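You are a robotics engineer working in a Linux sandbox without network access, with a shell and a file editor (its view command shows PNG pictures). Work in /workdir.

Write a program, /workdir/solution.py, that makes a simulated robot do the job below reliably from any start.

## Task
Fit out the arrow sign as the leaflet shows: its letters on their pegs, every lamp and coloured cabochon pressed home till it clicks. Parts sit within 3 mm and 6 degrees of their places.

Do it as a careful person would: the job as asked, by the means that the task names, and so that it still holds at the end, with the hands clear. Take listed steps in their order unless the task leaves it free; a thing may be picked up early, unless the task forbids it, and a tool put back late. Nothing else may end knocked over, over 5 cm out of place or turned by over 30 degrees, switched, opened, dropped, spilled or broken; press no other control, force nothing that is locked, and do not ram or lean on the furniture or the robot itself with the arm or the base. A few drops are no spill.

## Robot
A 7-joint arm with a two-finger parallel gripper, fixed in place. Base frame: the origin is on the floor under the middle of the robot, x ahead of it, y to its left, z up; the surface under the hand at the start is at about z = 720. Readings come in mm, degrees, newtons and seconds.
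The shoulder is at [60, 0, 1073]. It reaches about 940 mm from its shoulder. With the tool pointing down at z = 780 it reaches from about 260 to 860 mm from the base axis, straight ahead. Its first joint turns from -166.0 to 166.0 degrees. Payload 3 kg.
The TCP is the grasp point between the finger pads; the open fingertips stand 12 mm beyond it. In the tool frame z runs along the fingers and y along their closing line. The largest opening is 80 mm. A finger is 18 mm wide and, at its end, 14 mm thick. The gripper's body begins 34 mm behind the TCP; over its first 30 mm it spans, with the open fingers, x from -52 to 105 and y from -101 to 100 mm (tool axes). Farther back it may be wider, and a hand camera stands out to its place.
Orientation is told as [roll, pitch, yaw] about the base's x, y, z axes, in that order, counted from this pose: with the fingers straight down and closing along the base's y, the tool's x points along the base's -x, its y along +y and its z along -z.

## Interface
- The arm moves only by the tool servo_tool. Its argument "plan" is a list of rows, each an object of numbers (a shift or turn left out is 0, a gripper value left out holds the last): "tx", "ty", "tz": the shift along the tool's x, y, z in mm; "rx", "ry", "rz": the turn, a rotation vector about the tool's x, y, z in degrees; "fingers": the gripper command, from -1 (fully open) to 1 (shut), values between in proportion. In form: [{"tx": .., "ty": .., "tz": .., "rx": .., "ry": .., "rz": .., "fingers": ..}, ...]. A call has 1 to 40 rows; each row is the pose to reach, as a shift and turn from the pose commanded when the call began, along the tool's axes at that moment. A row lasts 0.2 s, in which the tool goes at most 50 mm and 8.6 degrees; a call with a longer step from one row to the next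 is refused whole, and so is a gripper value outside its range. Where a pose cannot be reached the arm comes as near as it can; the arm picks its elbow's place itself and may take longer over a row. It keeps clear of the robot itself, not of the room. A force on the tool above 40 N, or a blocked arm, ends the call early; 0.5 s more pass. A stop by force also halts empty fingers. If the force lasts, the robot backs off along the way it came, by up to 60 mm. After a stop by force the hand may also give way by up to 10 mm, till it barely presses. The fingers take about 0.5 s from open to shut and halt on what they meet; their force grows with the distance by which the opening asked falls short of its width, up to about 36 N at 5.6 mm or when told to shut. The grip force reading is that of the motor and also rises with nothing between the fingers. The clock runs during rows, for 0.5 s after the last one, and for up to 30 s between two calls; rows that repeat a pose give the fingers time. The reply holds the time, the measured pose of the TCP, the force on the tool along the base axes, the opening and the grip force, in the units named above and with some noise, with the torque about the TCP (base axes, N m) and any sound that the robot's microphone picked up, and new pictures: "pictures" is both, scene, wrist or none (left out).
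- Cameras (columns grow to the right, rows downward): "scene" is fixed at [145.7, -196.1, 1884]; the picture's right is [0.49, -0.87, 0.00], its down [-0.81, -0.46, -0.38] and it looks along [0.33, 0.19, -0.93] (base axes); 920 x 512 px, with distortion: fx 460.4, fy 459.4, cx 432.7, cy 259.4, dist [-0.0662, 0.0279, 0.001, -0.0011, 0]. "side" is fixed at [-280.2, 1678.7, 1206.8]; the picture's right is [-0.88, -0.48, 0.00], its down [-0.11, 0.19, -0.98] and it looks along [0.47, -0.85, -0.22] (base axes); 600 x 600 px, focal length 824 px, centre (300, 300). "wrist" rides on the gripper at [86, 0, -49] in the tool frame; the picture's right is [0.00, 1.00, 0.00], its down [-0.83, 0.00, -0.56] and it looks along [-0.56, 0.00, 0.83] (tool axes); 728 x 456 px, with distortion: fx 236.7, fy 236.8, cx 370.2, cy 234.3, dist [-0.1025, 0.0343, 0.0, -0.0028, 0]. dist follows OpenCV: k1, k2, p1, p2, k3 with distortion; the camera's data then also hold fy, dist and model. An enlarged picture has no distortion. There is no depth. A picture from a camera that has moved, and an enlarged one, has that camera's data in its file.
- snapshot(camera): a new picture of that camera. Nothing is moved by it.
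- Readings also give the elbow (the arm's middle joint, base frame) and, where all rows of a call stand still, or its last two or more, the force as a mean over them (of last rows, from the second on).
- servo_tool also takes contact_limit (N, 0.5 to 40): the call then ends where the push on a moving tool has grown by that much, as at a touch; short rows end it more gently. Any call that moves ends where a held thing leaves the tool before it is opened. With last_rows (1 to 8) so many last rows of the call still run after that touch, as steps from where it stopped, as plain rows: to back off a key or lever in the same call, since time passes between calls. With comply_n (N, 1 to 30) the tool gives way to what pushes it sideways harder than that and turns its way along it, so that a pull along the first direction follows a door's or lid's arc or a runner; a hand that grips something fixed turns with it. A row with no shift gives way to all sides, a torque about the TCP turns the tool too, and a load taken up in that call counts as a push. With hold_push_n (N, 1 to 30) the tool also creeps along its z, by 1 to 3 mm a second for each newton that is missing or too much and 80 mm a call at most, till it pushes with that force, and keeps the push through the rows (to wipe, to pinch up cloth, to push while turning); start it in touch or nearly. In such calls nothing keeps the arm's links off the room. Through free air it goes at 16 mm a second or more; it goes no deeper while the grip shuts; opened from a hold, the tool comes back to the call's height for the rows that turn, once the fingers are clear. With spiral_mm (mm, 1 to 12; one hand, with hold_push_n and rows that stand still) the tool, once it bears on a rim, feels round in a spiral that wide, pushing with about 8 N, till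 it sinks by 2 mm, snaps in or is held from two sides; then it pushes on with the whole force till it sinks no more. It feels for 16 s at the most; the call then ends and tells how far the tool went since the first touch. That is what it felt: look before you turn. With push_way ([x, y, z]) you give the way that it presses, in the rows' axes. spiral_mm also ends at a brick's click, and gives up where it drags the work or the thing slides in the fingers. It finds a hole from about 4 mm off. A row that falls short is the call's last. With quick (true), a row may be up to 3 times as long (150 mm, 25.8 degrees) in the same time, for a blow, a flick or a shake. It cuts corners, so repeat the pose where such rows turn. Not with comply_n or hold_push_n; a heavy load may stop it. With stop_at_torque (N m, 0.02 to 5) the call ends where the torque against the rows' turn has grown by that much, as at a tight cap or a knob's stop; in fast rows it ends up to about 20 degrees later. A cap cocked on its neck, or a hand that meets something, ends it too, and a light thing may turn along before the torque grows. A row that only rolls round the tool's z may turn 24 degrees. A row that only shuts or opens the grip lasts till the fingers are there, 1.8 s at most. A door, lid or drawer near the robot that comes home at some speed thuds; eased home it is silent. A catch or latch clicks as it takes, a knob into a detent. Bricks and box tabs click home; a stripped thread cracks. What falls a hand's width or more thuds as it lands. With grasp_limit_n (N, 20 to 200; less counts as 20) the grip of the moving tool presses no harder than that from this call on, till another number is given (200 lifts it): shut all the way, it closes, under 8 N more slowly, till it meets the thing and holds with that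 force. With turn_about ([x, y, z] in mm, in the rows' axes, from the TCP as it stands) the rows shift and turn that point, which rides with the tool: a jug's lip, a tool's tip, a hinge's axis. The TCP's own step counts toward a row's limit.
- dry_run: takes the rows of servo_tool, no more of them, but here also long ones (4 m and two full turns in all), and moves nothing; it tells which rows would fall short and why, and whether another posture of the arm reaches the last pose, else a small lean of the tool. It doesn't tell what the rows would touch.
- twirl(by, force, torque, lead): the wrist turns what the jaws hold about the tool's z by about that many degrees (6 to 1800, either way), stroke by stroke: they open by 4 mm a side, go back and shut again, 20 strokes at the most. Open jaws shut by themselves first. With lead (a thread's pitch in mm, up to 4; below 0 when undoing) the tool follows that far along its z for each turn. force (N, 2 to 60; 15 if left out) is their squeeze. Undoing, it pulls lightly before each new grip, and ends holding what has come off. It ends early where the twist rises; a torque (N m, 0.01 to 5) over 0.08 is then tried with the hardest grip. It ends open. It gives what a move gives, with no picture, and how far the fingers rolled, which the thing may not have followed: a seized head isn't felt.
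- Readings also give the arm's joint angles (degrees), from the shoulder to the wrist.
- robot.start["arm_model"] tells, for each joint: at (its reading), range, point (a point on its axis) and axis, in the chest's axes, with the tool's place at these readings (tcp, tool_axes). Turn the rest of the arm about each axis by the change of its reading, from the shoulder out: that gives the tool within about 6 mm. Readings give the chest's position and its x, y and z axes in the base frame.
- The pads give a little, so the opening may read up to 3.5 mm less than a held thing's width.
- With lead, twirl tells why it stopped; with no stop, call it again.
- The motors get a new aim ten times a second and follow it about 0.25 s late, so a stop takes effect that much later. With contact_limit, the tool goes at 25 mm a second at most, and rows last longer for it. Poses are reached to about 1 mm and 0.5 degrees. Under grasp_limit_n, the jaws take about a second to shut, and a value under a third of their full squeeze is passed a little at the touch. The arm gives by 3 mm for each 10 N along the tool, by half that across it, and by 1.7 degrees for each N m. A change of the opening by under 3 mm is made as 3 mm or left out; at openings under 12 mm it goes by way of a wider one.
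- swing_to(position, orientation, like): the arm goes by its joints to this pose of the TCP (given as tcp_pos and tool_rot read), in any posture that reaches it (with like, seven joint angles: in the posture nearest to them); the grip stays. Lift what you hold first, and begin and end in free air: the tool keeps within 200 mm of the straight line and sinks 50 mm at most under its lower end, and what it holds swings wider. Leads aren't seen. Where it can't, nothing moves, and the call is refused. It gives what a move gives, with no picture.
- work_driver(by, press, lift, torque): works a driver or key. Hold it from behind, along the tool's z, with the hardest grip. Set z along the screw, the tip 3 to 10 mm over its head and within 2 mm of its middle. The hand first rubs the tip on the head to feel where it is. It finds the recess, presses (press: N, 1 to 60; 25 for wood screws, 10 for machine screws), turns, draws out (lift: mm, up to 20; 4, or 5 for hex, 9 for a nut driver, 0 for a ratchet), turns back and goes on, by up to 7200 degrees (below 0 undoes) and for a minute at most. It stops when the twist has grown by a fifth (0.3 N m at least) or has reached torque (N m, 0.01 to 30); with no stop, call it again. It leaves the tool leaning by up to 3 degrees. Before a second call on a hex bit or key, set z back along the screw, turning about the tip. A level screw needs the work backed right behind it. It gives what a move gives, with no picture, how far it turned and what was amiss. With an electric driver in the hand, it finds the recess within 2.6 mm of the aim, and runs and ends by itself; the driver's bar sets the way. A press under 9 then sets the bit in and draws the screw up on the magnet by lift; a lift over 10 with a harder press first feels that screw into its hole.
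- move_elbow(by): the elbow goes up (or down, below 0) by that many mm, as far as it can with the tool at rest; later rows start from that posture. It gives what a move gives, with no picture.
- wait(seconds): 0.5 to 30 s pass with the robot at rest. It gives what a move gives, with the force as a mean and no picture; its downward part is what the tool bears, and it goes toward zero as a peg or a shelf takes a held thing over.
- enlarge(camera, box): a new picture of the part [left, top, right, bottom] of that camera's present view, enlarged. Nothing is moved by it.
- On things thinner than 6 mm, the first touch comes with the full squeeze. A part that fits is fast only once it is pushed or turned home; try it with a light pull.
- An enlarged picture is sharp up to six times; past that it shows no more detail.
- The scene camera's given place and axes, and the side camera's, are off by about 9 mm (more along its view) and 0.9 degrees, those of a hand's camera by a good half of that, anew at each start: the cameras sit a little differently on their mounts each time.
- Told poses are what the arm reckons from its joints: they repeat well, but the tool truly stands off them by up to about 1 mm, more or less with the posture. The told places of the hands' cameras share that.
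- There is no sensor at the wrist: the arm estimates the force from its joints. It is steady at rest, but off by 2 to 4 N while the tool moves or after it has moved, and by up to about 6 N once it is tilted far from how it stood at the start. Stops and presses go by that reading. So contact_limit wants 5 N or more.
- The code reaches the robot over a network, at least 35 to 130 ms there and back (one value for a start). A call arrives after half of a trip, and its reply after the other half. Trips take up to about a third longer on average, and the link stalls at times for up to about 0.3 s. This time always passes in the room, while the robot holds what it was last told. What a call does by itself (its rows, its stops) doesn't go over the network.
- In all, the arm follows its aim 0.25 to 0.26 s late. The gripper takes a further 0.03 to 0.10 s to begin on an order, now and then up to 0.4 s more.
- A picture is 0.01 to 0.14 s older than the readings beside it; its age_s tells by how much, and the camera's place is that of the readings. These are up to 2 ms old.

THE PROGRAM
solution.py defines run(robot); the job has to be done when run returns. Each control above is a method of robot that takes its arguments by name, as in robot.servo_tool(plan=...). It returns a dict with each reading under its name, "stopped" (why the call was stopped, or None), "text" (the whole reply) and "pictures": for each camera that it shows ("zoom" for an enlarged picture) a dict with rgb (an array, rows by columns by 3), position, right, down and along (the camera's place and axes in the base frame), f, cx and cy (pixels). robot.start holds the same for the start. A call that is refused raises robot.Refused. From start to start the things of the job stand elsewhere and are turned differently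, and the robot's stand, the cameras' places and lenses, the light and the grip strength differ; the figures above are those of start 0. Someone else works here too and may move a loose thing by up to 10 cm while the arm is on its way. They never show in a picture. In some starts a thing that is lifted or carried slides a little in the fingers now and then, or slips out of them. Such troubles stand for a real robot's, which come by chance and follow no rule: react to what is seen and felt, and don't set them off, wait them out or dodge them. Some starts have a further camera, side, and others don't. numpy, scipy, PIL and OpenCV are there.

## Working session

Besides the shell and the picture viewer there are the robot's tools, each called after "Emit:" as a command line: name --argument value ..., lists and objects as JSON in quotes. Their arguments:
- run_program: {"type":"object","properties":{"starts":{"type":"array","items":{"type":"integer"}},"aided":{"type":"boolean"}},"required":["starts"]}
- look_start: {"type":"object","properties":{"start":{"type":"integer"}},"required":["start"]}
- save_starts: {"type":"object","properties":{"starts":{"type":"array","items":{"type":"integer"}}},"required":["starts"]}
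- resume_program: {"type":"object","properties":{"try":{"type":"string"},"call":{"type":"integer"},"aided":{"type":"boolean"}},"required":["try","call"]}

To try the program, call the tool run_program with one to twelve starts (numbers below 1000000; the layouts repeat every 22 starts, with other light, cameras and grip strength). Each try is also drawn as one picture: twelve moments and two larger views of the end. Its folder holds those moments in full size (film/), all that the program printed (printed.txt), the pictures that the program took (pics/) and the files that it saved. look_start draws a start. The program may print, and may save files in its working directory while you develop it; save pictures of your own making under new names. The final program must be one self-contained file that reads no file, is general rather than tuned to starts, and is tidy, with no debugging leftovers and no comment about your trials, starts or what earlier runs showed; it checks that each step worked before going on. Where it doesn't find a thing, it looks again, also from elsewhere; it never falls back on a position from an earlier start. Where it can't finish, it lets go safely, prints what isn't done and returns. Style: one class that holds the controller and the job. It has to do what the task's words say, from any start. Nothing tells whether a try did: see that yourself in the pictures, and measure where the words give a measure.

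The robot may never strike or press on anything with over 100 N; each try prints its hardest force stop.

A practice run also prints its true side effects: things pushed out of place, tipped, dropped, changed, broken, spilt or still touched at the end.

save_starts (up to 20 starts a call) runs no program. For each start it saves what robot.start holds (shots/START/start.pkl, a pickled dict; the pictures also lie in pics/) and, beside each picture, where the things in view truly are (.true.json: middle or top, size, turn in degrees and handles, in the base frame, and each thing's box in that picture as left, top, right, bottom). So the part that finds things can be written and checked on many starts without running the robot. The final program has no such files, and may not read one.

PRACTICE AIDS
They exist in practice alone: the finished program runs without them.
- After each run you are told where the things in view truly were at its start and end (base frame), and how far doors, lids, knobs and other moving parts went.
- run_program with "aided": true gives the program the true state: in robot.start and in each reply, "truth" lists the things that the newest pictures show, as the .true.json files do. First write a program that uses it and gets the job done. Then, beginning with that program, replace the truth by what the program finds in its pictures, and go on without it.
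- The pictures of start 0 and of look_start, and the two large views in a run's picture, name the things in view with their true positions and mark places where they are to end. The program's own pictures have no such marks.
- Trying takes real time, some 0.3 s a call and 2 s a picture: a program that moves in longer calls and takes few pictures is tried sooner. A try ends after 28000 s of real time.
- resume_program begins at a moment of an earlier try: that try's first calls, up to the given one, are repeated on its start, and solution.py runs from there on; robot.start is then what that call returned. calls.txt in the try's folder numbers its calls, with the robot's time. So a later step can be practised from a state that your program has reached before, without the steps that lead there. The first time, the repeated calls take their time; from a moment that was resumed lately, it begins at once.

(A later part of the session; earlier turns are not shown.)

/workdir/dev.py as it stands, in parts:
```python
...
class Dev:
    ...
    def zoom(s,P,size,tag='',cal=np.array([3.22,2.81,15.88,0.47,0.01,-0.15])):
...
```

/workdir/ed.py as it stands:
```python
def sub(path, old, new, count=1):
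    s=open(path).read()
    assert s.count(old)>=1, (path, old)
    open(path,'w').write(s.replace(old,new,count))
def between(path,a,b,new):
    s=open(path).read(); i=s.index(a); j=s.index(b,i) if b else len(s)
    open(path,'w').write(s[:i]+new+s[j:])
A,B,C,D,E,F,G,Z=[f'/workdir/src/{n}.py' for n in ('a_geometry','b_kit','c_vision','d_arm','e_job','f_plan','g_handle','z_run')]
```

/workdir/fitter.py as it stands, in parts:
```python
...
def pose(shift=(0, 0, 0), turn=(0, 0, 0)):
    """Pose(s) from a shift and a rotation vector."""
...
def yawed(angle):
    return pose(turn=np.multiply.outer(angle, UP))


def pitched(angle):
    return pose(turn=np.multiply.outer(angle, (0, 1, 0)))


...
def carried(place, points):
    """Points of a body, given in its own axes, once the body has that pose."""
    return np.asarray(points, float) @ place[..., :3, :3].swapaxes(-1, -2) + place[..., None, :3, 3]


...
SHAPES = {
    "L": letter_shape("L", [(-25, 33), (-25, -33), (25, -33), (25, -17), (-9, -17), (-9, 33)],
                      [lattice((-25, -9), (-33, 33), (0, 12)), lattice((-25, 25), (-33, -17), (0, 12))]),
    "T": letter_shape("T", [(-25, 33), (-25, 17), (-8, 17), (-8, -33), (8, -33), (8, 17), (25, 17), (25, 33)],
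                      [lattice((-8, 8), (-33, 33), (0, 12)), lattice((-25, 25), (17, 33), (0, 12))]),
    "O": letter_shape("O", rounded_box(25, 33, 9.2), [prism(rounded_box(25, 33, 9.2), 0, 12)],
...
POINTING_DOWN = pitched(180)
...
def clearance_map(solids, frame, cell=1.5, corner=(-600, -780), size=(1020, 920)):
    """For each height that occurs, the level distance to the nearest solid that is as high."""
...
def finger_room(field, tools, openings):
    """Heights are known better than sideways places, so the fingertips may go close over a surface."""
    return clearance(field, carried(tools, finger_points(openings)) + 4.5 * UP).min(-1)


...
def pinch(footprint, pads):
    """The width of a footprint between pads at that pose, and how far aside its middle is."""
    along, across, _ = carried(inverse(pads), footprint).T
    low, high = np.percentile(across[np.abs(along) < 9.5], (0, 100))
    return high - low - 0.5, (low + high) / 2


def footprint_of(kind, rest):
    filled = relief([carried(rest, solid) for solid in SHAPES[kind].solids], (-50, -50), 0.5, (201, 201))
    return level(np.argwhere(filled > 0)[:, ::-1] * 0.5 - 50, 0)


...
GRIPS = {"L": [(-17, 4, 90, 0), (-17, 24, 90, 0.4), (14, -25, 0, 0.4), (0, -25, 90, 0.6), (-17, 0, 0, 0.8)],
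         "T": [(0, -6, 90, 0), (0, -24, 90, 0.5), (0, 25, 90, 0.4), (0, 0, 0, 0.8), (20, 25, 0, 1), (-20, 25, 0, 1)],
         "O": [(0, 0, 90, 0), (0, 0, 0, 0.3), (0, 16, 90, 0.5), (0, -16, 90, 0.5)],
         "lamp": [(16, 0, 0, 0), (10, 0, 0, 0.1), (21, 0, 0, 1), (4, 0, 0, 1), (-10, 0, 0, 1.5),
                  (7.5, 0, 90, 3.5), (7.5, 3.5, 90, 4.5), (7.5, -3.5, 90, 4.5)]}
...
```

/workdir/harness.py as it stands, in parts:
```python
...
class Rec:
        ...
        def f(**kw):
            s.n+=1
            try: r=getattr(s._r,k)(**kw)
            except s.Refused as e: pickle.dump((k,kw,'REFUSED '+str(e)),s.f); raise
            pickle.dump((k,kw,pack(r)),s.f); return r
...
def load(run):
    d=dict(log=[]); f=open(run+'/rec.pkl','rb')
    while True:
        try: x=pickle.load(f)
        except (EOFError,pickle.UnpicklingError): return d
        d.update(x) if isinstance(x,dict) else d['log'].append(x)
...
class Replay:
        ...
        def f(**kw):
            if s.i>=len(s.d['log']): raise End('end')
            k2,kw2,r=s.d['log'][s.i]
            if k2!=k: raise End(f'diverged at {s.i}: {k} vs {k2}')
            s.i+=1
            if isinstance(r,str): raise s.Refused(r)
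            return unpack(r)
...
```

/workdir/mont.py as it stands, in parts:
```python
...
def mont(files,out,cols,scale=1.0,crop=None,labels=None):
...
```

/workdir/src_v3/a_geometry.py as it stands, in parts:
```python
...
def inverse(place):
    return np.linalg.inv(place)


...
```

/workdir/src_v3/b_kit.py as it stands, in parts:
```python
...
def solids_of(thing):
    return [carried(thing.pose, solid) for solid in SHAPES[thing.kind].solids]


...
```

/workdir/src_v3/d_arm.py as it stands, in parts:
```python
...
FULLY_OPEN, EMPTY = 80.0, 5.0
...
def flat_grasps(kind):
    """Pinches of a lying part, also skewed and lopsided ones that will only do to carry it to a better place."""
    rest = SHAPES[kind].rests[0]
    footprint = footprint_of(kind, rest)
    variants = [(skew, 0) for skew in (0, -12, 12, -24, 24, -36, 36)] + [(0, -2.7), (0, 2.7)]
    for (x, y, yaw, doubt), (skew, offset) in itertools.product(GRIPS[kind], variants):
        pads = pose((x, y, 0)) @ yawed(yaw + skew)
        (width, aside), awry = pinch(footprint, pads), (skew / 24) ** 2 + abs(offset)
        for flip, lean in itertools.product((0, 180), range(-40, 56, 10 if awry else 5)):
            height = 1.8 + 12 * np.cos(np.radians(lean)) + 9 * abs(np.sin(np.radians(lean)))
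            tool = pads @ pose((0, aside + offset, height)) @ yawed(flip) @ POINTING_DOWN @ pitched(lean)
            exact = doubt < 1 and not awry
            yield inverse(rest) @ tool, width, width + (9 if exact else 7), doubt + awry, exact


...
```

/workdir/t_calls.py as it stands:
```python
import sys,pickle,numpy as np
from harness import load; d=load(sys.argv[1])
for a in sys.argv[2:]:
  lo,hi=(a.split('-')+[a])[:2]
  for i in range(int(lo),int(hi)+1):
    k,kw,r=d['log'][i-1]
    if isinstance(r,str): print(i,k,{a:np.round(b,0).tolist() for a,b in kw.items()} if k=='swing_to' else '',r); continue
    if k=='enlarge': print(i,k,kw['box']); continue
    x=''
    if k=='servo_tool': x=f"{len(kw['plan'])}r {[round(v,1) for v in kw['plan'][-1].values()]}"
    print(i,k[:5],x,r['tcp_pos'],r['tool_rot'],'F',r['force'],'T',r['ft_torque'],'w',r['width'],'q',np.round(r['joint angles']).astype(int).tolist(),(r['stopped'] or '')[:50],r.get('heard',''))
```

```bash
cd /workdir && grep -v "sign \|in hand\|sits" runs/027_start111/log.txt | sed -n 76,125p | cut -c1-170; sed -n 395,426p runs/026_start111/calls.txt | tr '\n' ';'; ls runs/026_start111/pics | grep png | awk -F_ '$1>385 && $1<450' | tr '\n' ' '; cat mont.py
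```

```text
378   gripped [-0.4 -0.3 -0.2] 20.5 19.7 [ 2.1 -0.8  0.9]
387   lowered [ 0.  -0.2  1.2] False 19.7
390   pushed True [-2. -4. 22.] 780.8
394 lamp [178. -70.] from [  43. -164.] DETOUR cost 8.8 doubt 0.1 [20, 20]
399   seen [0.2 0.2 0.1] [ 0.1  0.  -0.3] room 6.3
405   gripped [ 0.7 -0.2 -0. ] 20.5 19.6 [ 1.5 -0.3  1.3]
409   refused [ -22.    8.    6.  154. -141.  -26. -156.] [  7.  21.   6. 122. -71.  20. -73.]
415   set down -0.1 19.6
420 lamp [178. -70.] from [-295.   69.] direct cost 1.8 doubt 0.0 [-30, 58]
422   seen [-0.5 -0.5  0.3] [ 0.1 -0.   0.1] room 6.3
429   gripped [ 0.5 -0.2  0.6] 20.5 19.8 [0.3 0.  1.1]
439   lowered [ 0.2 -1.   1.9] False 19.8
442   pushed True [-4. -3. 26.] 780.9
446 lamp [337.   0.] from [209. 248.] DETOUR cost 7.6 doubt 3.5 [-10, -10]
449   seen [-0.5  0.3  0.1] [-0.1  0.  -0.6] room 6.3
455   gripped [ 0.6 -0.1  0.2] 38.5 37.8 [ 1.  -0.5 -0.6]
460   set down 0.1 37.8
465 lamp [337.   0.] from [-296.   69.] direct cost 1.0 doubt 0.0 [40, -48]
467   seen [-0.3 -0.2 -0.2] [ 0.1  0.  -0.1] room 6.3
474   gripped [ 0.3 -0.4 -0.1] 20.5 19.8 [ 1.6 -0.9  0.2]
484   lowered [ 0.1  0.5 12.6] False 19.8
485   felt [ 1.1 -0.7  1.3] False 19.7
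489   pushed True [-0.  7. 28.] 780.4
493 lamp [ 0. 70.] from [ -61. -109.] DETOUR cost 8.3 doubt 1.5 [-10, -10]
498   seen [-0.7  0.   0.1] [ 0.1 -0.   0.5] room 1.5
504 SETBACK the fingers met something
519   inspected lamp 0.66 1.0 [ -61.8 -109.7  -17.1] [-0.02  1.    0.05]
521 lamp [ 0. 70.] from [ -62. -110.] DETOUR cost 8.3 doubt 1.5 [6, 5]
525   seen [ 0.3 -0.5  0. ] [-0.   0.   0.1] room 4.5
528 SETBACK the fingers met something
536   inspected lamp 0.74 1.0 [ -62.2 -109.3  -18.5] [-0.02  1.    0.05]
538 lamp [ 0. 70.] from [ -62. -109.] DETOUR cost 9.8 doubt 3.8 [30, 30]
540   seen [0.6 0.2 0.3] [-0.1  0.   0.2] room 4.5
547   gripped [0.5 0.1 0. ] 38.8 37.7 [ 2.1  0.9 -0.8]
552   set down 1.6 37.6
557 lamp [ 0. 70.] from [-297.   69.] direct cost 1.0 doubt 0.0 [-30, 58]
559   seen [-0.3  0.2  0.1] [ 0. -0.  0.] room 6.3
563   gripped [ 0.1 -0.1  0. ] 20.5 19.6 [ 1.8 -1.7  0.8]
572   lowered [-0.6 -0.4  0.9] False 19.7
577   pushed True [-7. -1. 27.] 780.2
581 red [ 0. 70.] from [534. 187.] direct cost 0.4 doubt 0.0 [0, 0]
584   seen [-0.7 -0.6 -0. ] [0.  0.  4.1] room 11.5
591   gripped [-0.7  0.   0.6] 43.5 41.9 [ 1.1 -0.4  0.4]
605   lowered [0.2 0.2 0.8] False 41.8
608   pushed True [-3. -4. 16.] 768.9
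613 red [178. -70.] from [539.  13.] direct cost 2.1 doubt 0.0 [20, 20]
615   seen [ 0.5 -0.8  0.2] [ 0.4  0.  -1. ] room 9.1
622   gripped [-0.2  0.4 -0.4] 43.5 42.5 [ 2.3 -0.6 -0.2]
635   lowered [ 0.6  0.5 11.1] False 42.5
636   felt [ 0.3 -1.   0.3] False 42.5
395 636.2 s servo_tool;396 637.2 s servo_tool;397 638.2 s servo_tool;398 639.6 s servo_tool;399 640.9 s swing_to;400 643.6 s swing_to;401 646.1 s swing_to;402 647.3 s swing_to;403 650.6 s servo_tool;404 650.7 s enlarge;405 651.5 s servo_tool;406 652.3 s servo_tool;407 653.1 s servo_tool;408 656.7 s servo_tool;409 657.7 s servo_tool;410 658.7 s servo_tool;411 659.5 s servo_tool;412 660.5 s servo_tool;413 662.0 s servo_tool;414 663.2 s servo_tool;415 664.4 s servo_tool;416 666.8 s swing_to;417 669.0 s swing_to;418 671.3 s swing_to;419 672.3 s swing_to;420 672.4 s enlarge;421 673.7 s servo_tool;422 676.3 s servo_tool;423 678.1 s servo_tool;424 679.3 s servo_tool;425 683.7 s swing_to;426 683.8 s enlarge;389_zoom.png 391_zoom.png 403_zoom.png 417_zoom.png 436_zoom.png 438_zoom.png import sys,cv2,numpy as np
def mont(files,out,cols,scale=1.0,crop=None,labels=None):
    ims=[]
    for i,f in enumerate(files):
        im=cv2.imread(f) if isinstance(f,str) else f
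        if crop: im=im[crop[1]:crop[3],crop[0]:crop[2]]
        im=cv2.resize(im,None,fx=scale,fy=scale,interpolation=cv2.INTER_CUBIC if scale>1 else cv2.INTER_AREA)
        if labels: cv2.putText(im,str(labels[i]),(4,18),0,0.6,(0,255,255),2)
        ims.append(im)
    h=max(i.shape[0] for i in ims); w=max(i.shape[1] for i in ims)
    rows=(len(ims)+cols-1)//cols
    M=np.zeros((rows*h,cols*w,3),np.uint8)
    for k,im in enumerate(ims):
        M[(k//cols)*h:(k//cols)*h+im.shape[0],(k%cols)*w:(k%cols)*w+im.shape[1]]=im
    cv2.imwrite(out,M)
```

```bash
cd /workdir && ls runs/026_start111/pics | grep png | awk -F_ '$1>410 && $1<500' | tr '\n' ' '; python - <<'E'
from mont import *
import glob
fs=sorted(f for f in glob.glob('runs/026_start111/pics/*zoom.png') if 410<int(f.split('/')[-1][:3])<500)
fs=fs[:9]
mont(fs,'v/a.png',3,0.6,labels=[f.split('/')[-1][:3] for f in fs])
print(cv2.imread(fs[0]).shape)
E
python t_calls.py runs/027_start111 497-505 524-529 | cut -c1-230
```

```text
417_zoom.png 436_zoom.png 438_zoom.png 453_zoom.png 469_zoom.png 475_zoom.png 481_zoom.png 487_zoom.png 489_zoom.png 491_zoom.png 493_zoom.png 495_zoom.png (453, 728, 3)
497 swing  [336.1, 166.7, 825.3] [0.3, -10.1, 1.4] F [1.9, -0.6, -0.1] T [0.12, 0.26, -0.08] w 80.0 q [19, 13, 28, 150, 129, -17, -87]  
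498 enlarge [231, 137, 497, 303]
499 servo 2r [7.5, -0.4, 47.4, 0.4, 0.1, 0.6, 0.6] [336.7, 166.2, 777.2] [-0.3, -10.0, 0.8] F [2.6, -0.5, 0.4] T [0.03, 0.19, -0.05] w 17.6 q [60, 20, -10, 152, 119, -5, -69]  
500 servo 1r [-0.4, 0.4, -0.0, 0.0, 0.0, 0.0] [337.3, 167.3, 777.3] [-0.4, -10.1, 0.8] F [1.3, -0.3, 0.2] T [0.09, -0.04, -0.12] w 17.6 q [60, 20, -9, 151, 119, -6, -69]  
501 servo 1r [0.3, -0.7, -0.0, 0.0, 0.0, 0.0] [337.6, 165.4, 777.5] [-0.4, -10.1, 0.7] F [0.0, 0.6, -1.3] T [0.01, -0.22, -0.12] w 17.6 q [60, 20, -10, 151, 119, -5, -69]  
502 servo 1r [0.6, 1.2, 0.1, 0.0, 0.0, 0.0] [337.3, 167.1, 777.4] [-0.4, -10.1, 0.8] F [0.6, -0.1, -1.9] T [0.06, -0.16, -0.08] w 17.6 q [60, 20, -10, 151, 119, -5, -69]  
503 servo 8r [6.6, 0.3, 37.0, 0.0, 0.0, 0.0] [336.9, 167.4, 740.3] [-0.5, -10.2, 0.8] F [0.9, -0.8, 1.0] T [-0.07, 0.11, -0.11] w 19.1 q [72, 30, -21, 148, 128, 2, -75]  
504 servo 4r [0.9, 0.0, 4.9, 0.0, 0.0, 0.0] [337.0, 167.4, 739.3] [-0.2, -9.8, 0.7] F [2.0, 0.3, -0.6] T [-0.18, 0.11, -0.18] w 19.1 q [71, 30, -20, 148, 128, 2, -74] stopped in row 4: the force on the tool changed by 
505 servo 7r [-20.6, -0.4, -119.0, 0.0, 0.0, 0.0] [336.0, 167.3, 860.9] [-0.3, -9.9, 0.8] F [0.5, -0.6, -0.3] T [-0.13, -0.14, 0.06] w 19.1 q [-2, 10, 47, 147, 142, -24, -102]  
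524 swing  [335.4, 167.8, 827.0] [0.0, 5.8, -179.5] F [1.2, -0.4, 0.7] T [0.05, 0.15, -0.01] w 80.0 q [10, 16, 33, 144, 144, -21, 75]  
525 enlarge [226, 124, 502, 297]
526 servo 2r [-4.1, -0.6, 47.6, 0.0, -0.2, -0.0, 0.6] [336.2, 168.1, 779.3] [-0.1, 5.6, -179.6] F [2.2, 0.0, 1.3] T [-0.1, 0.21, -0.01] w 17.1 q [26, 22, 18, 145, 132, -14, 89]  
527 servo 8r [-3.7, 0.1, 37.4, 0.0, 0.0, 0.0] [336.6, 169.3, 743.0] [-0.1, 5.8, -179.5] F [0.4, 2.6, 3.4] T [-0.14, -0.05, 0.06] w 18.7 q [44, 27, 2, 144, 130, -7, 94]  
528 servo 4r [-0.6, 0.0, 5.7, 0.0, 0.0, 0.0] [336.0, 168.7, 740.5] [0.3, 5.6, -179.5] F [-0.4, -0.8, -0.1] T [-0.04, -0.02, -0.02] w 19.1 q [43, 28, 2, 144, 130, -7, 94] stopped in row 4: the force on the tool changed by 
529 servo 6r [11.7, 0.6, -119.0, 0.0, 0.0, 0.0] [336.6, 168.3, 859.7] [0.1, 5.5, -179.3] F [1.2, -0.5, -1.6] T [0.2, 0.11, -0.14] w 19.1 q [-2, 13, 44, 143, 151, -26, 65]  
```

View /workdir/v/a.png

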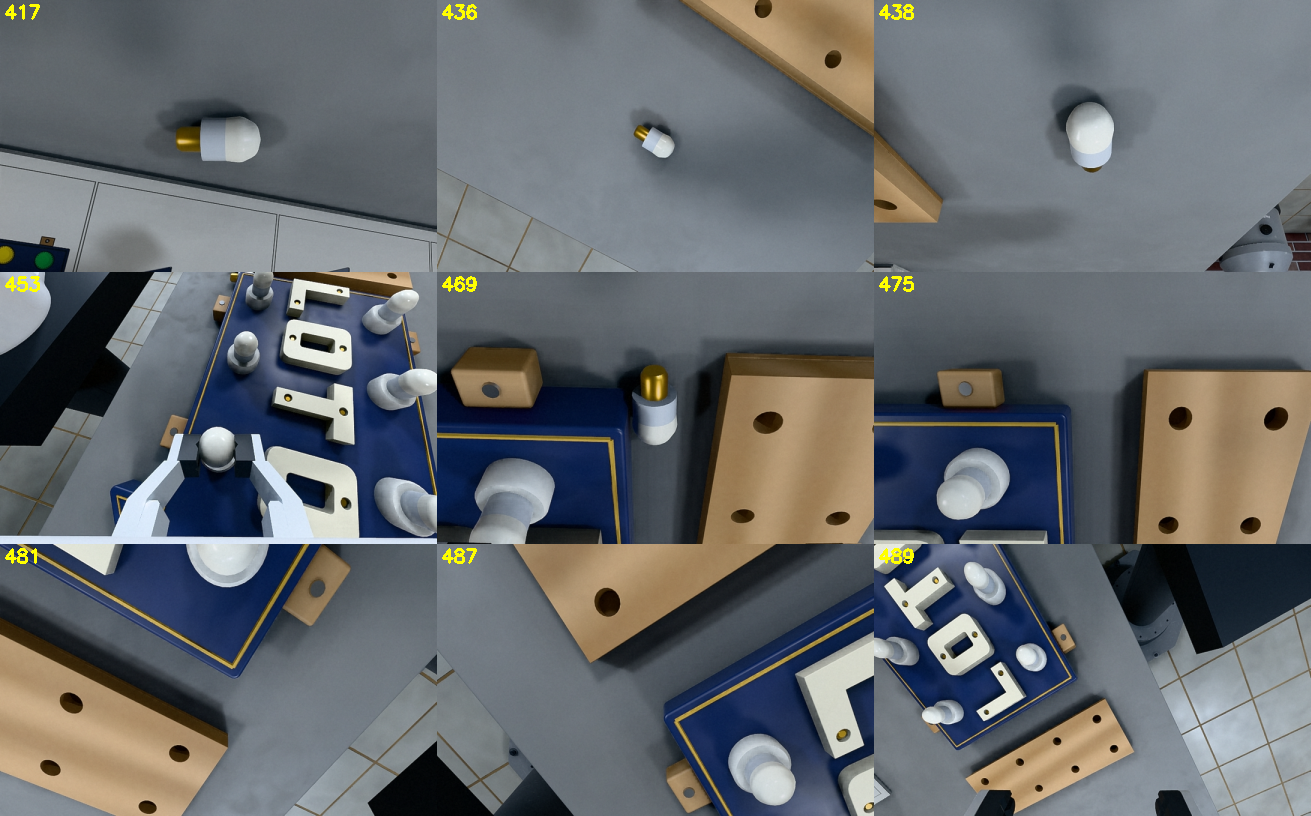

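```bash
cd /workdir && cat > solution.py <<'E'
def run(robot):
    s=robot.start
    print(s['text'][:600])
    robot.snapshot(camera='wrist')
    r=robot.servo_tool(plan=[{'fingers':-1}],pictures='wrist')
    print(r['text'][:600])
E
python - <<'E'
from harness import load
d=load('runs/027_start120')
for i,(k,kw,r) in enumerate(d['log']):
    if not isinstance(r,str) and r.get('stopped') and 'changed by' not in r['stopped']: print(i+1,r['stopped'])
E
grep -v "sign \|in hand\|sits\|seen\|lowered\|pushed" runs/027_start120/log.txt | sed -n 5,70p | cut -c1-150
```

```text
92 stopped in row 6: the held thing left the tool; the commanded pose is now the measured one
161 stopped in row 3: it sank and bears again, or is held from two sides; the commanded pose is now the measured one
427 stopped in row 2: the force on the tool passed its limit at 40 N (the readings are from after the stop); the commanded pose is now the measured one
457 stopped in row 3: it sank and bears again, or is held from two sides; the commanded pose is now the measured one
699 stopped in row 3: it sank and bears again, or is held from two sides; the commanded pose is now the measured one
14 rack 1.0 [-139.6    3.4  -12. ]
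40 forgotten L [ 19. 691. 720.]
54 L [-10.   0.] from [-342.  -80.] direct cost 0.0 doubt 0.0 [0, 0]
64   gripped [ 0.3 -0.3 -0.6] 15.5 0.0 [0.  2.1 1.5]
65 SETBACK the letter L was not caught
73   inspected L 0.0 1.0 [-342.   -80.1  -30. ] [-0. -0.  1.]
79 forgotten L [ 20. 725. 720.]
81 O [56.  0.] from [ -21. -159.] direct cost 0.1 doubt 0.0 [0, 0]
88   gripped [-0.2  0.3 -0.1] 49.5 49.0 [0.7 0.8 1.1]
92 SETBACK the letter O left the fingers
123   inspected O 0.98 1.0 [38.7 -0.4  6.7] [-0.22  0.    0.98]
123 T [122.   0.] from [-236. -113.] direct cost 0.1 doubt 0.0 [0, 0]
132   gripped [-0.6  0.3 -0.2] 15.5 14.8 [-0.9  1.8  2.2]
145 O [188.   0.] from [39. -0.] direct cost 0.9 doubt 0.0 [4, 5]
151   gripped [-0.4 -0.2 -0.9] 49.5 49.0 [0.1 1.6 0.6]
161   felt [ 0.3 -0.1  0.2] False 49.0
165 L [-10.   0.] from [-355.   18.] direct cost 0.3 doubt 0.0 [-5, -5]
171   gripped [ 0.3  0.2 -0.2] 15.5 14.8 [0.3 0.8 1.7]
184 O [56.  0.] from [-260.  109.] direct cost 0.7 doubt 0.3 [-10, -10]
193   gripped [-0.2 -0.1 -0.4] 65.5 65.4 [0.4 1.2 1.8]
206 lamp [-0. 70.] from [-115. -169.] direct cost 2.0 doubt 0.0 [35, -53]
212   gripped [-0.3 -0.1 -0.1] 20.5 19.4 [0.  0.5 1.6]
232 lamp [89. 70.] from [-258.   42.] DETOUR cost 4.1 doubt 0.0 [0, 0]
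241   gripped [ 0.3 -0.3 -0.9] 20.5 19.4 [0.3 2.1 1.5]
246   set down 0.0 19.4
251 lamp [89. 70.] from [-303. -110.] direct cost 1.1 doubt 0.0 [40, -48]
260   gripped [-0.1  0.1  0.2] 20.5 19.4 [-0.5  2.4  0.4]
279 lamp [178.  70.] from [ 23. 150.] DETOUR cost 4.0 doubt 0.0 [0, 0]
286   gripped [ 0.3 -0.3  0.6] 20.5 19.4 [0.3 2.  1.7]
291   set down 0.2 19.4
296 lamp [178.  70.] from [-303. -111.] direct cost 1.0 doubt 0.0 [40, -48]
304   gripped [-0.7 -0.7  0.3] 20.5 19.4 [0.6 3.4 1.2]
322 lamp [263.   0.] from [-98. 215.] DETOUR cost 4.7 doubt 0.1 [25, 25]
330   gripped [-0.2 -0.   0.4] 20.5 19.8 [0.1 0.9 1.5]
333   refused [  67.   64.   -1.   63.   -7.   29. -163.] [75. 58.  9. 66. 19. 62. 70.]
334   refused [  67.   64.   -1.   63.   -7.   29. -163.] [ 71.  61.   4.  64.   6.  46. -47.]
339   set down 0.8 19.8
344 lamp [263.   0.] from [-284.   11.] direct cost 1.2 doubt 0.0 [35, -53]
350   gripped [-0.1  0.4  0.2] 20.5 19.4 [1.1 1.4 1.8]
370 lamp [  0. -70.] from [ 134. -171.] DETOUR cost 5.0 doubt 0.1 [15, 15]
380   gripped [-0.6 -0.4 -0.4] 20.5 19.4 [-0.9  2.   1.3]
385   set down 0.0 19.4
390 lamp [  0. -70.] from [-306. -109.] direct cost 1.0 doubt 0.0 [-30, 58]
397   gripped [ 0.1 -0.2 -0.5] 20.5 19.8 [0.  0.9 1.9]
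417 lamp [ 89. -70.] from [-62.  -6.] DETOUR cost 10.4 doubt 2.2 [10, 10]
426   gripped [-0.3 -0.1 -0.2] 28.1 20.9 [-8.8  7.7  1.2]
431   set down 3.8 19.8
436 lamp [ 89. -70.] from [-310. -104.] direct cost 2.9 doubt 0.0 [45, -43]
445   gripped [-0.5  0.5 -0.2] 20.5 19.4 [0.  2.3 1.4]
457   felt [-0.5 -2.4  0. ] False 19.4
467 lamp [178. -70.] from [-82. -63.] DETOUR cost 9.7 doubt 4.8 [10, 10]
479   gripped [ 0.3 -0.3  0.1] 38.8 37.2 [-1.3  3.2  1.1]
484   set down -0.0 37.2
489 lamp [178. -70.] from [-305. -111.] direct cost 1.9 doubt 0.0 [-30, 58]
498   gripped [-0.3  0.6 -0.6] 20.5 19.4 [1.2 0.7 0.9]
518 lamp [337.   0.] from [-65.  61.] DETOUR cost 9.0 doubt 2.2 [20, 20]
525   gripped [-0.6 -0.2 -0.5] 28.1 19.8 [-0.4  2.5 -0.4]
530   set down 0.2 19.8
535 lamp [337.   0.] from [-309. -107.] direct cost 1.1 doubt 0.0 [40, -48]
541   gripped [-0.1 -0.1  0.6] 20.5 19.4 [ 0.6  1.3 -0.4]
560 red [-0. 70.] from [427.  84.] direct cost 0.3 doubt 0.0 [0, 0]
566   gripped [-0.2 -0.1 -0.4] 43.5 42.2 [0.1 3.3 1.8]
589 red [178. -70.] from [359. 141.] direct cost 0.4 doubt 0.0 [0, 0]
598   gripped [ 0.4 -0.6 -0. ] 43.5 42.2 [-1.   2.1  1.4]
619 red [337.   0.] from [ 312. -152.] direct cost 0.4 doubt 0.0 [5, 5]
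628   gripped [-0.5 -0.5 -0.1] 43.5 41.4 [-0.2  1.8  1.1]
```

Emit:
resume_program --try "026_start111" --call 423

```text
start 111: the program ran to its end; ended at 676 s after 2 calls; force stops 0; side effects: none; picture: runs/028_start111/film.png
truly, at the start (base frame, mm): angled letter middle [434.0, 361.0, 726.0], turned -113.0 degrees; round letter middle [576.0, 472.0, 726.0], turned -166.0 degrees; crossed letter middle [477.0, 466.0, 726.0], turned 70.0 degrees; round letter middle [663.0, 113.0, 726.0], turned 99.0 degrees; plug-in lamp middle [315.0, 381.0, 730.0], turned -124.0 degrees; plug-in lamp middle [715.0, 378.0, 730.0], turned 40.0 degrees; plug-in lamp middle [293.0, 56.0, 730.0], turned -180.0 degrees; plug-in lamp middle [605.0, 25.0, 730.0], turned 142.0 degrees; plug-in lamp middle [354.0, 167.0, 730.0], turned 104.0 degrees; plug-in lamp middle [582.0, -45.0, 730.0], turned -159.0 degrees; plug-in lamp middle [282.0, 190.0, 730.0], turned -128.0 degrees; plug-in lamp middle [701.0, -97.0, 730.0], turned 3.0 degrees; cabochon middle [675.0, -513.0, 744.0], turned 87.0 degrees; cabochon middle [637.0, -214.0, 744.0], turned -135.0 degrees; cabochon middle [494.0, -325.0, 744.0], turned 144.0 degrees; cabochon middle [567.0, -471.0, 744.0], turned -105.0 degrees
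truly, at the end (base frame, mm): angled letter middle [455.0, 115.0, 756.0], turned -90.0 degrees; round letter middle [456.0, -83.0, 756.0], turned 90.0 degrees; crossed letter middle [455.0, -17.0, 756.0], turned -90.0 degrees; round letter middle [455.0, 49.0, 756.0], turned 90.0 degrees; plug-in lamp middle [525.0, 16.0, 772.0], turned -27.0 degrees; plug-in lamp middle [525.0, 105.0, 772.0], turned -5.0 degrees; plug-in lamp middle [385.0, 105.0, 772.0], turned 89.0 degrees; plug-in lamp middle [525.0, -73.0, 772.0], turned -23.0 degrees; plug-in lamp middle [355.0, 166.0, 730.0], turned 103.0 degrees; plug-in lamp middle [385.0, 16.0, 773.0], turned -14.0 degrees; plug-in lamp middle [470.0, -196.0, 769.0], turned 42.0 degrees; plug-in lamp middle [385.0, -73.0, 773.0], turned -65.0 degrees; cabochon middle [675.0, -513.0, 744.0], turned 87.0 degrees; cabochon middle [637.0, -214.0, 744.0], turned -135.0 degrees; cabochon middle [494.0, -325.0, 744.0], turned 144.0 degrees; cabochon middle [567.0, -471.0, 744.0], turned -105.0 degrees
time: 674.7
tcp_pos: [336.2, 166.4, 859.0]
tool_rot: [0.1, -5.1, 1.3]
force: [0.1, -0.1, -0.4]
ft_torque: [0.0, -0.01, -0.19]
width: 17.1
gripper_force: 0.0
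joint angles: [-11.3, 14.8, 53.1, 143.9, 145.6, -27.1, -110.0]
elbow: [198.9, 40.0, 1365.9]
joints allow a turn about the tool's z of: [240.0, -110.0]
chest position: [-0.1, 0.1, 1073.2]
chest axes: [[1.0, 0.0, 0.0], [0.0, 1.0, 0.0], [0.0, 0.0, 1.0]]
time: 676.0
tcp_pos: [336.3, 166.5, 858.7]
tool_rot: [0.2, -5.0, 1.3]
force: [0.1, -0.1, -0.3]
mean force: [0.13, -0.06, -0.37]
ft_torque: [0.0, 0.0, -0.19]
width: 79.5
gripper_force: 0.1
joint angles: [-11.4, 14.9, 53.1, 143.9, 145.7, -27.1, -110.2]
elbow: [200.0, 38.9, 1366.1]
joints allow a turn about the tool's z of: [240.0, -110.0]
chest position: [-0.1, 0.1, 1073.2]
chest axes: [[1.0, 0.0, 0.0], [0.0, 1.0, 0.0], [0.0, 0.0, 1.0]]
```

```bash
cd /workdir && cp final.py solution.py; python t_calls.py runs/027_start120 421-431 | cut -c1-250; python - <<'E'
from harness import load
import cv2,numpy as np
from mont import mont
d=load('runs/027_start120')
ims=[];lab=[]
for i in range(415,437):
    k,kw,r=d['log'][i]
    if k=='enlarge':
        p=r['pictures']['zoom']; im=p['rgb']
        if not isinstance(im,np.ndarray) or im.ndim==1: im=cv2.imdecode(np.frombuffer(im,np.uint8),1)[...,::-1]
        ims.append(np.ascontiguousarray(im[...,::-1])); lab.append(i+1)
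mont(ims,'v/a.png',2,0.9,labels=lab)
E
```

```text
421 servo 1r [0.3, -0.8, 0.6, 0.0, 0.0, 0.0] [270.6, 593.8, 777.7] [-0.1, 9.8, 114.8] F [-1.1, 3.4, -0.2] T [-0.2, -0.27, 0.02] w 35.3 q [75, 42, -3, 101, -6, 44, -38]  
422 servo 1r [0.4, 0.2, 0.3, 0.0, 0.0, 0.0] [271.0, 592.7, 776.5] [-0.1, 9.8, 114.8] F [-2.1, 2.2, 0.5] T [-0.08, -0.36, 0.06] w 35.3 q [75, 42, -3, 101, -6, 44, -38]  
423 servo 1r [-0.6, 0.1, -1.0, 0.0, 0.0, 0.0] [270.3, 593.7, 777.8] [-0.1, 9.8, 114.8] F [-2.1, 2.0, 0.2] T [-0.04, -0.42, -0.01] w 35.3 q [75, 42, -3, 101, -6, 44, -38]  
424 servo 8r [-6.4, 0.1, 37.3, 0.0, 0.0, 0.0] [270.3, 593.6, 740.0] [-0.1, 9.8, 114.8] F [0.1, 2.2, 0.8] T [-0.1, -0.35, 0.14] w 35.3 q [74, 47, -3, 100, -7, 41, -37]  
425 servo 4r [-0.8, 0.0, 4.5, 0.0, 0.0, 0.0] [270.6, 593.7, 735.6] [0.0, 9.8, 114.8] F [-0.4, 2.2, 1.3] T [-0.13, -0.43, 0.16] w 35.3 q [74, 47, -3, 99, -7, 41, -37]  
426 servo 1r [0.0, 0.0, 0.0, 0.0, 0.0, 0.0, 1.0] [264.7, 596.4, 736.1] [0.1, 9.4, 114.4] F [-8.8, 7.7, 1.2] T [-0.14, -0.42, -0.21] w 20.9 q [74, 47, -3, 99, -6, 41, -36]  
427 servo 2r [2.0, 0.0, -11.8, 0.0, 0.0, 0.0] [262.4, 596.9, 744.0] [0.3, 9.1, 114.3] F [-1.6, 2.9, 0.8] T [-0.13, -0.41, 0.05] w 19.8 q [74, 46, -2, 100, -6, 41, -36] stopped in row 2: the force on the tool passed its 
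428 servo 4r [12.3, 0.4, -77.0, 0.0, 0.0, 0.0] [263.5, 596.4, 821.0] [0.3, 9.2, 114.3] F [-0.2, 2.3, -1.1] T [-0.16, -0.2, 0.04] w 19.8 q [74, 37, -1, 102, -7, 48, -37]  
429 swing  [10.8, 673.2, 825.7] [-0.1, 10.0, -144.1] F [0.0, 1.3, 1.8] T [-0.01, -0.34, 0.13] w 19.8 q [94, 39, 1, 102, -16, 36, -108]  
430 servo 5r [-11.3, 0.1, 64.3, 0.0, 0.0, 0.0] [10.5, 672.7, 760.4] [-0.1, 10.0, -144.2] F [-0.1, 1.3, 0.9] T [-0.21, -0.27, -0.11] w 19.8 q [94, 46, 0, 99, -18, 30, -106]  
431 servo 10r [-4.3, 0.0, 24.6, 0.0, 0.0, 0.0] [10.6, 673.1, 739.2] [-0.1, 10.0, -144.2] F [-0.7, 1.6, 1.9] T [-0.1, -0.3, 0.0] w 19.8 q [94, 49, 0, 98, -18, 29, -105] stopped in row 10: the force on the tool changed b 
```

View /workdir/v/a.png

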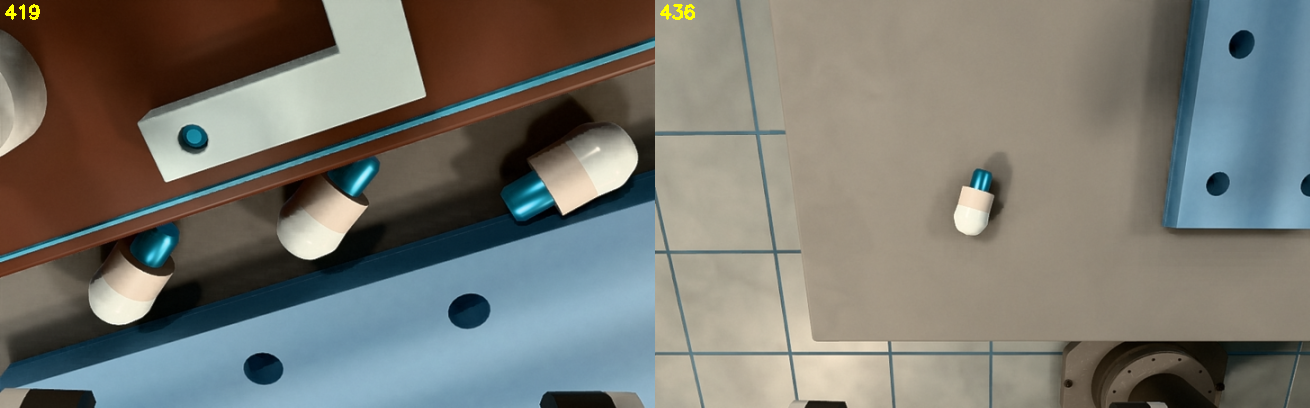

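```bash
cd /workdir && python - <<'E'
import fitter as F, numpy as np, itertools, collections
from fitter import *
for kind,grips in [(k,GRIPS[k]) for k in 'LTO']+[('lamp',GRIPS['lamp']+[(-12.5,0,0,1.5),(-15,0,0,1.5)])]:
    rest=SHAPES[kind].rests[0]; footprint=footprint_of(kind,rest)
    own=clearance_map([carried(rest,s) for s in SHAPES[kind].solids],np.eye(4),0.5,(-80,-80),(321,321))
    variants=[(skew,0) for skew in (0,-12,12,-24,24,-36,36)]+[(0,-2.7),(0,2.7)]
    for (x,y,yaw,doubt) in grips:
        out=[]
        for skew,offset in variants:
            pads=pose((x,y,0))@yawed(yaw+skew)
            (width,aside),awry=pinch(footprint,pads),(skew/24)**2+abs(offset)
            rooms=[]
            for flip,lean in itertools.product((0,180),range(-40,56,10 if awry else 5)):
                height=1.8+12*np.cos(np.radians(lean))+9*abs(np.sin(np.radians(lean)))
                tool=pads@pose((0,aside+offset,height))@yawed(flip)@POINTING_DOWN@pitched(lean)
                exact=doubt<1 and not awry
                rooms.append(finger_room(own,tool,width+(9 if exact else 7)+2*abs(offset)))
            rooms=np.array(rooms)
            out.append(f'{skew}/{offset}:w{width:.0f} {np.mean(rooms>1.5):.2f}')
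        print(kind,(x,y,yaw,doubt),' '.join(out))
E
```

```text
L (-17, 4, 90, 0) 0/0:w16 1.00 -12/0:w20 1.00 12/0:w20 1.00 -24/0:w62 1.00 24/0:w25 1.00 -36/0:w72 0.90 36/0:w33 0.80 0/-2.7:w16 1.00 0/2.7:w16 1.00
L (-17, 24, 90, 0.4) 0/0:w16 1.00 -12/0:w19 1.00 12/0:w19 1.00 -24/0:w23 1.00 24/0:w23 1.00 -36/0:w70 0.80 36/0:w28 0.90 0/-2.7:w16 1.00 0/2.7:w16 1.00
L (14, -25, 0, 0.4) 0/0:w16 1.00 -12/0:w20 1.00 12/0:w20 1.00 -24/0:w24 1.00 24/0:w79 1.00 -36/0:w29 0.90 36/0:w82 1.00 0/-2.7:w16 1.00 0/2.7:w16 1.00
L (0, -25, 90, 0.6) 0/0:w50 1.00 -12/0:w53 1.00 12/0:w52 1.00 -24/0:w57 1.00 24/0:w52 1.00 -36/0:w62 0.80 36/0:w49 1.00 0/-2.7:w50 1.00 0/2.7:w50 1.00
L (-17, 0, 0, 0.8) 0/0:w66 1.00 -12/0:w67 1.00 12/0:w69 1.00 -24/0:w66 1.00 24/0:w73 1.00 -36/0:w53 0.60 36/0:w74 0.80 0/-2.7:w66 1.00 0/2.7:w66 1.00
T (0, -6, 90, 0) 0/0:w16 1.00 -12/0:w20 1.00 12/0:w20 1.00 -24/0:w25 0.80 24/0:w25 0.80 -36/0:w54 0.70 36/0:w54 0.70 0/-2.7:w16 1.00 0/2.7:w16 1.00
T (0, -24, 90, 0.5) 0/0:w16 1.00 -12/0:w19 1.00 12/0:w19 1.00 -24/0:w23 1.00 24/0:w23 1.00 -36/0:w28 0.90 36/0:w28 0.90 0/-2.7:w16 1.00 0/2.7:w16 1.00
T (0, 25, 90, 0.4) 0/0:w50 1.00 -12/0:w52 1.00 12/0:w52 1.00 -24/0:w52 1.00 24/0:w52 1.00 -36/0:w49 1.00 36/0:w49 1.00 0/-2.7:w50 1.00 0/2.7:w50 1.00
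T (0, 0, 0, 0.8) 0/0:w66 1.00 -12/0:w69 1.00 12/0:w69 1.00 -24/0:w73 1.00 24/0:w73 1.00 -36/0:w67 0.80 36/0:w67 0.80 0/-2.7:w66 1.00 0/2.7:w66 1.00
T (20, 25, 0, 1) 0/0:w16 0.85 -12/0:w70 1.00 12/0:w18 1.00 -24/0:w73 1.00 24/0:w22 1.00 -36/0:w69 0.80 36/0:w26 0.90 0/-2.7:w16 0.80 0/2.7:w16 0.80
T (-20, 25, 0, 1) 0/0:w16 0.85 -12/0:w18 1.00 12/0:w70 1.00 -24/0:w22 1.00 24/0:w73 1.00 -36/0:w26 0.90 36/0:w69 0.80 0/-2.7:w16 0.80 0/2.7:w16 0.80
O (0, 0, 90, 0) 0/0:w50 1.00 -12/0:w55 1.00 12/0:w55 1.00 -24/0:w61 1.00 24/0:w63 1.00 -36/0:w72 1.00 36/0:w72 1.00 0/-2.7:w50 1.00 0/2.7:w50 1.00
O (0, 0, 0, 0.3) 0/0:w66 1.00 -12/0:w70 1.00 12/0:w71 1.00 -24/0:w75 1.00 24/0:w75 1.00 -36/0:w75 1.00 36/0:w75 1.00 0/-2.7:w66 1.00 0/2.7:w66 1.00
O (0, 16, 90, 0.5) 0/0:w50 1.00 -12/0:w53 1.00 12/0:w54 1.00 -24/0:w58 1.00 24/0:w58 1.00 -36/0:w64 0.90 36/0:w64 0.80 0/-2.7:w50 1.00 0/2.7:w50 1.00
O (0, -16, 90, 0.5) 0/0:w50 1.00 -12/0:w53 1.00 12/0:w54 1.00 -24/0:w58 1.00 24/0:w58 1.00 -36/0:w64 0.90 36/0:w64 0.80 0/-2.7:w50 1.00 0/2.7:w50 1.00
lamp (16, 0, 0, 0) 0/0:w20 1.00 -12/0:w22 1.00 12/0:w22 1.00 -24/0:w25 1.00 24/0:w25 1.00 -36/0:w28 1.00 36/0:w28 1.00 0/-2.7:w20 1.00 0/2.7:w20 1.00
lamp (10, 0, 0, 0.1) 0/0:w20 1.00 -12/0:w23 1.00 12/0:w23 1.00 -24/0:w26 1.00 24/0:w26 1.00 -36/0:w28 0.80 36/0:w28 0.80 0/-2.7:w20 1.00 0/2.7:w20 1.00
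lamp (21, 0, 0, 1) 0/0:w20 1.00 -12/0:w22 1.00 12/0:w22 1.00 -24/0:w23 0.65 24/0:w23 0.65 -36/0:w27 1.00 36/0:w27 1.00 0/-2.7:w20 1.00 0/2.7:w20 1.00
lamp (4, 0, 0, 1) 0/0:w20 1.00 -12/0:w23 1.00 12/0:w23 1.00 -24/0:w25 1.00 24/0:w25 1.00 -36/0:w30 1.00 36/0:w30 1.00 0/-2.7:w20 1.00 0/2.7:w20 1.00
lamp (-10, 0, 0, 1.5) 0/0:w10 0.38 -12/0:w17 0.55 12/0:w17 0.55 -24/0:w20 0.65 24/0:w20 0.65 -36/0:w24 0.55 36/0:w24 0.55 0/-2.7:w10 0.35 0/2.7:w10 0.35
lamp (7.5, 0, 90, 3.5) 0/0:w38 1.00 -12/0:w39 1.00 12/0:w39 1.00 -24/0:w38 1.00 24/0:w38 1.00 -36/0:w36 1.00 36/0:w36 1.00 0/-2.7:w38 1.00 0/2.7:w38 1.00
lamp (7.5, 3.5, 90, 4.5) 0/0:w38 1.00 -12/0:w39 1.00 12/0:w39 1.00 -24/0:w38 1.00 24/0:w38 1.00 -36/0:w35 1.00 36/0:w36 1.00 0/-2.7:w38 1.00 0/2.7:w38 1.00
lamp (7.5, -3.5, 90, 4.5) 0/0:w38 1.00 -12/0:w39 1.00 12/0:w39 1.00 -24/0:w38 1.00 24/0:w38 1.00 -36/0:w36 1.00 36/0:w35 1.00 0/-2.7:w38 1.00 0/2.7:w38 1.00
lamp (-12.5, 0, 0, 1.5) 0/0:w10 0.57 -12/0:w12 0.45 12/0:w12 0.45 -24/0:w19 0.65 24/0:w19 0.65 -36/0:w22 0.55 36/0:w22 0.55 0/-2.7:w10 0.55 0/2.7:w10 0.55
lamp (-15, 0, 0, 1.5) 0/0:w10 0.78 -12/0:w12 0.65 12/0:w12 0.65 -24/0:w13 0.45 24/0:w13 0.45 -36/0:w21 0.65 36/0:w21 0.65 0/-2.7:w10 0.75 0/2.7:w10 0.75
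```

```bash
cd /workdir && python - <<'E'
from ed import *
sub(D,'''    footprint = footprint_of(kind, rest)
    variants =''','''    footprint = footprint_of(kind, rest)
    body = clearance_map([carried(rest, solid) for solid in SHAPES[kind].solids], np.eye(4), 0.5, (-80, -80), (321, 321))
    variants =''')
sub(D,'''            yield inverse(rest) @ tool, width, width + (9 if exact else 7), doubt + awry, exact
''','''            opening = min(width + (9 if exact else 7), FULLY_OPEN)
            if finger_room(body, tool, opening + 2 * abs(offset)) > 1.8:
                yield inverse(rest) @ tool, width, opening, doubt + awry, exact
''')
sub(D,'''    footprint = footprint_of(kind, rest)
    body = clearance_map([carried(rest, solid) for solid in SHAPES[kind].solids], np.eye(4), 0.5, (-80, -80), (321, 321))
''','''    footprint = footprint_of(kind, rest)
    body = clearance_map(solids_of(Record(kind=kind, pose=rest)), np.eye(4), 0.5, (-80, -80), (321, 321))
''')
sub(D,'(-10, 0, 0, 1.5)','(-13, 0, 0, 1.5)')
E
grep -n "def pick_up" -A42 src/g_handle.py
```

```text
41:    def pick_up(self, way):
42-        part, grasps = way.part, GRASPS[way.part.kind]
43-        grasp, width, opening = grasps.tools[way.grasp], grasps.widths[way.grasp], grasps.openings[way.grasp]
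44-        self.attempted, self.source = way.start.pose @ grasp, middle_of(part)
45-        self.travel(way.start.joints)
46-        self.confirm(part)
47-        alikes = look_alikes(part.kind, part.pose)
48-        target = alikes[twist(alikes, way.start.pose).argmin()] @ grasp
49-        field = self.field(without=part)
50-        log("  seen", *np.round(step_between(self.attempted, target), 1), "room", finger_room(field, target, opening).round(1))
51-        if (apart(target, self.attempted) > 8 or twist(target, self.attempted) > 12 or part.kind != way.kind
52-                or finger_room(field, target, opening) < 0.6 or sphere_room(field, target, HAND_SPHERES) < 1.5):
53-            raise Setback(f"the {NAMES[part.kind]} needs another grasp")
54-        self.move(raised(target, 42), opening=opening)
55-        self.settle((0, 0, 0), raised(target, 42)[:3, 3], 0.4)
56-        if self.lower(target[2, 3] + 4.5, pace=5):
57-            self.lower(target[2, 3], pace=1.5)
58-        part.blur = np.inf
59-        error = step_between(target, self.tool)[0]
60-        if np.linalg.norm(error) > 3:
61-            raise Setback("the fingers met something")
62-        self.grip(0)
63-        log("  gripped", error.round(1), round(width, 1), self.width, self.force)
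64-        if not (-5 < self.width - width < 2 if grasps.exact[way.grasp] else 6 < self.width < opening - 1):
65-            self.grip(opening)
66-            raise Setback(f"the {NAMES[part.kind]} was not caught")
67-        self.parts = [other for other in self.parts if other is not part]
68-        self.held = Record(kind=part.kind, pose=pose(-error * (1, 0, 1)) @ inverse(grasp), grasp=way.grasp,
69-                           opening=opening)
70-        self.slide(12 * UP, pace=6)
71-        self.slide((HOVER - 12) * UP, pace=20)
72-
73-    def set_down(self, end):
74-        """Lays the held part on the table."""
75-        target = end.pose @ GRASPS[self.held.kind].tools[self.held.grasp]
76-        self.attempted = target
77-        self.travel(end.joints)
78-        self.slide((target[2, 3] + 25 - self.tool[2, 3]) * UP, pace=15, contact_limit=TOUCH)
79-        self.lower(target[2, 3], pace=2.5)
80-        log("  set down", (self.tool[2, 3] - target[2, 3]).round(1), self.width)
81-        self.let_go(end.pose)
82-
83-    def set_aside(self):
```

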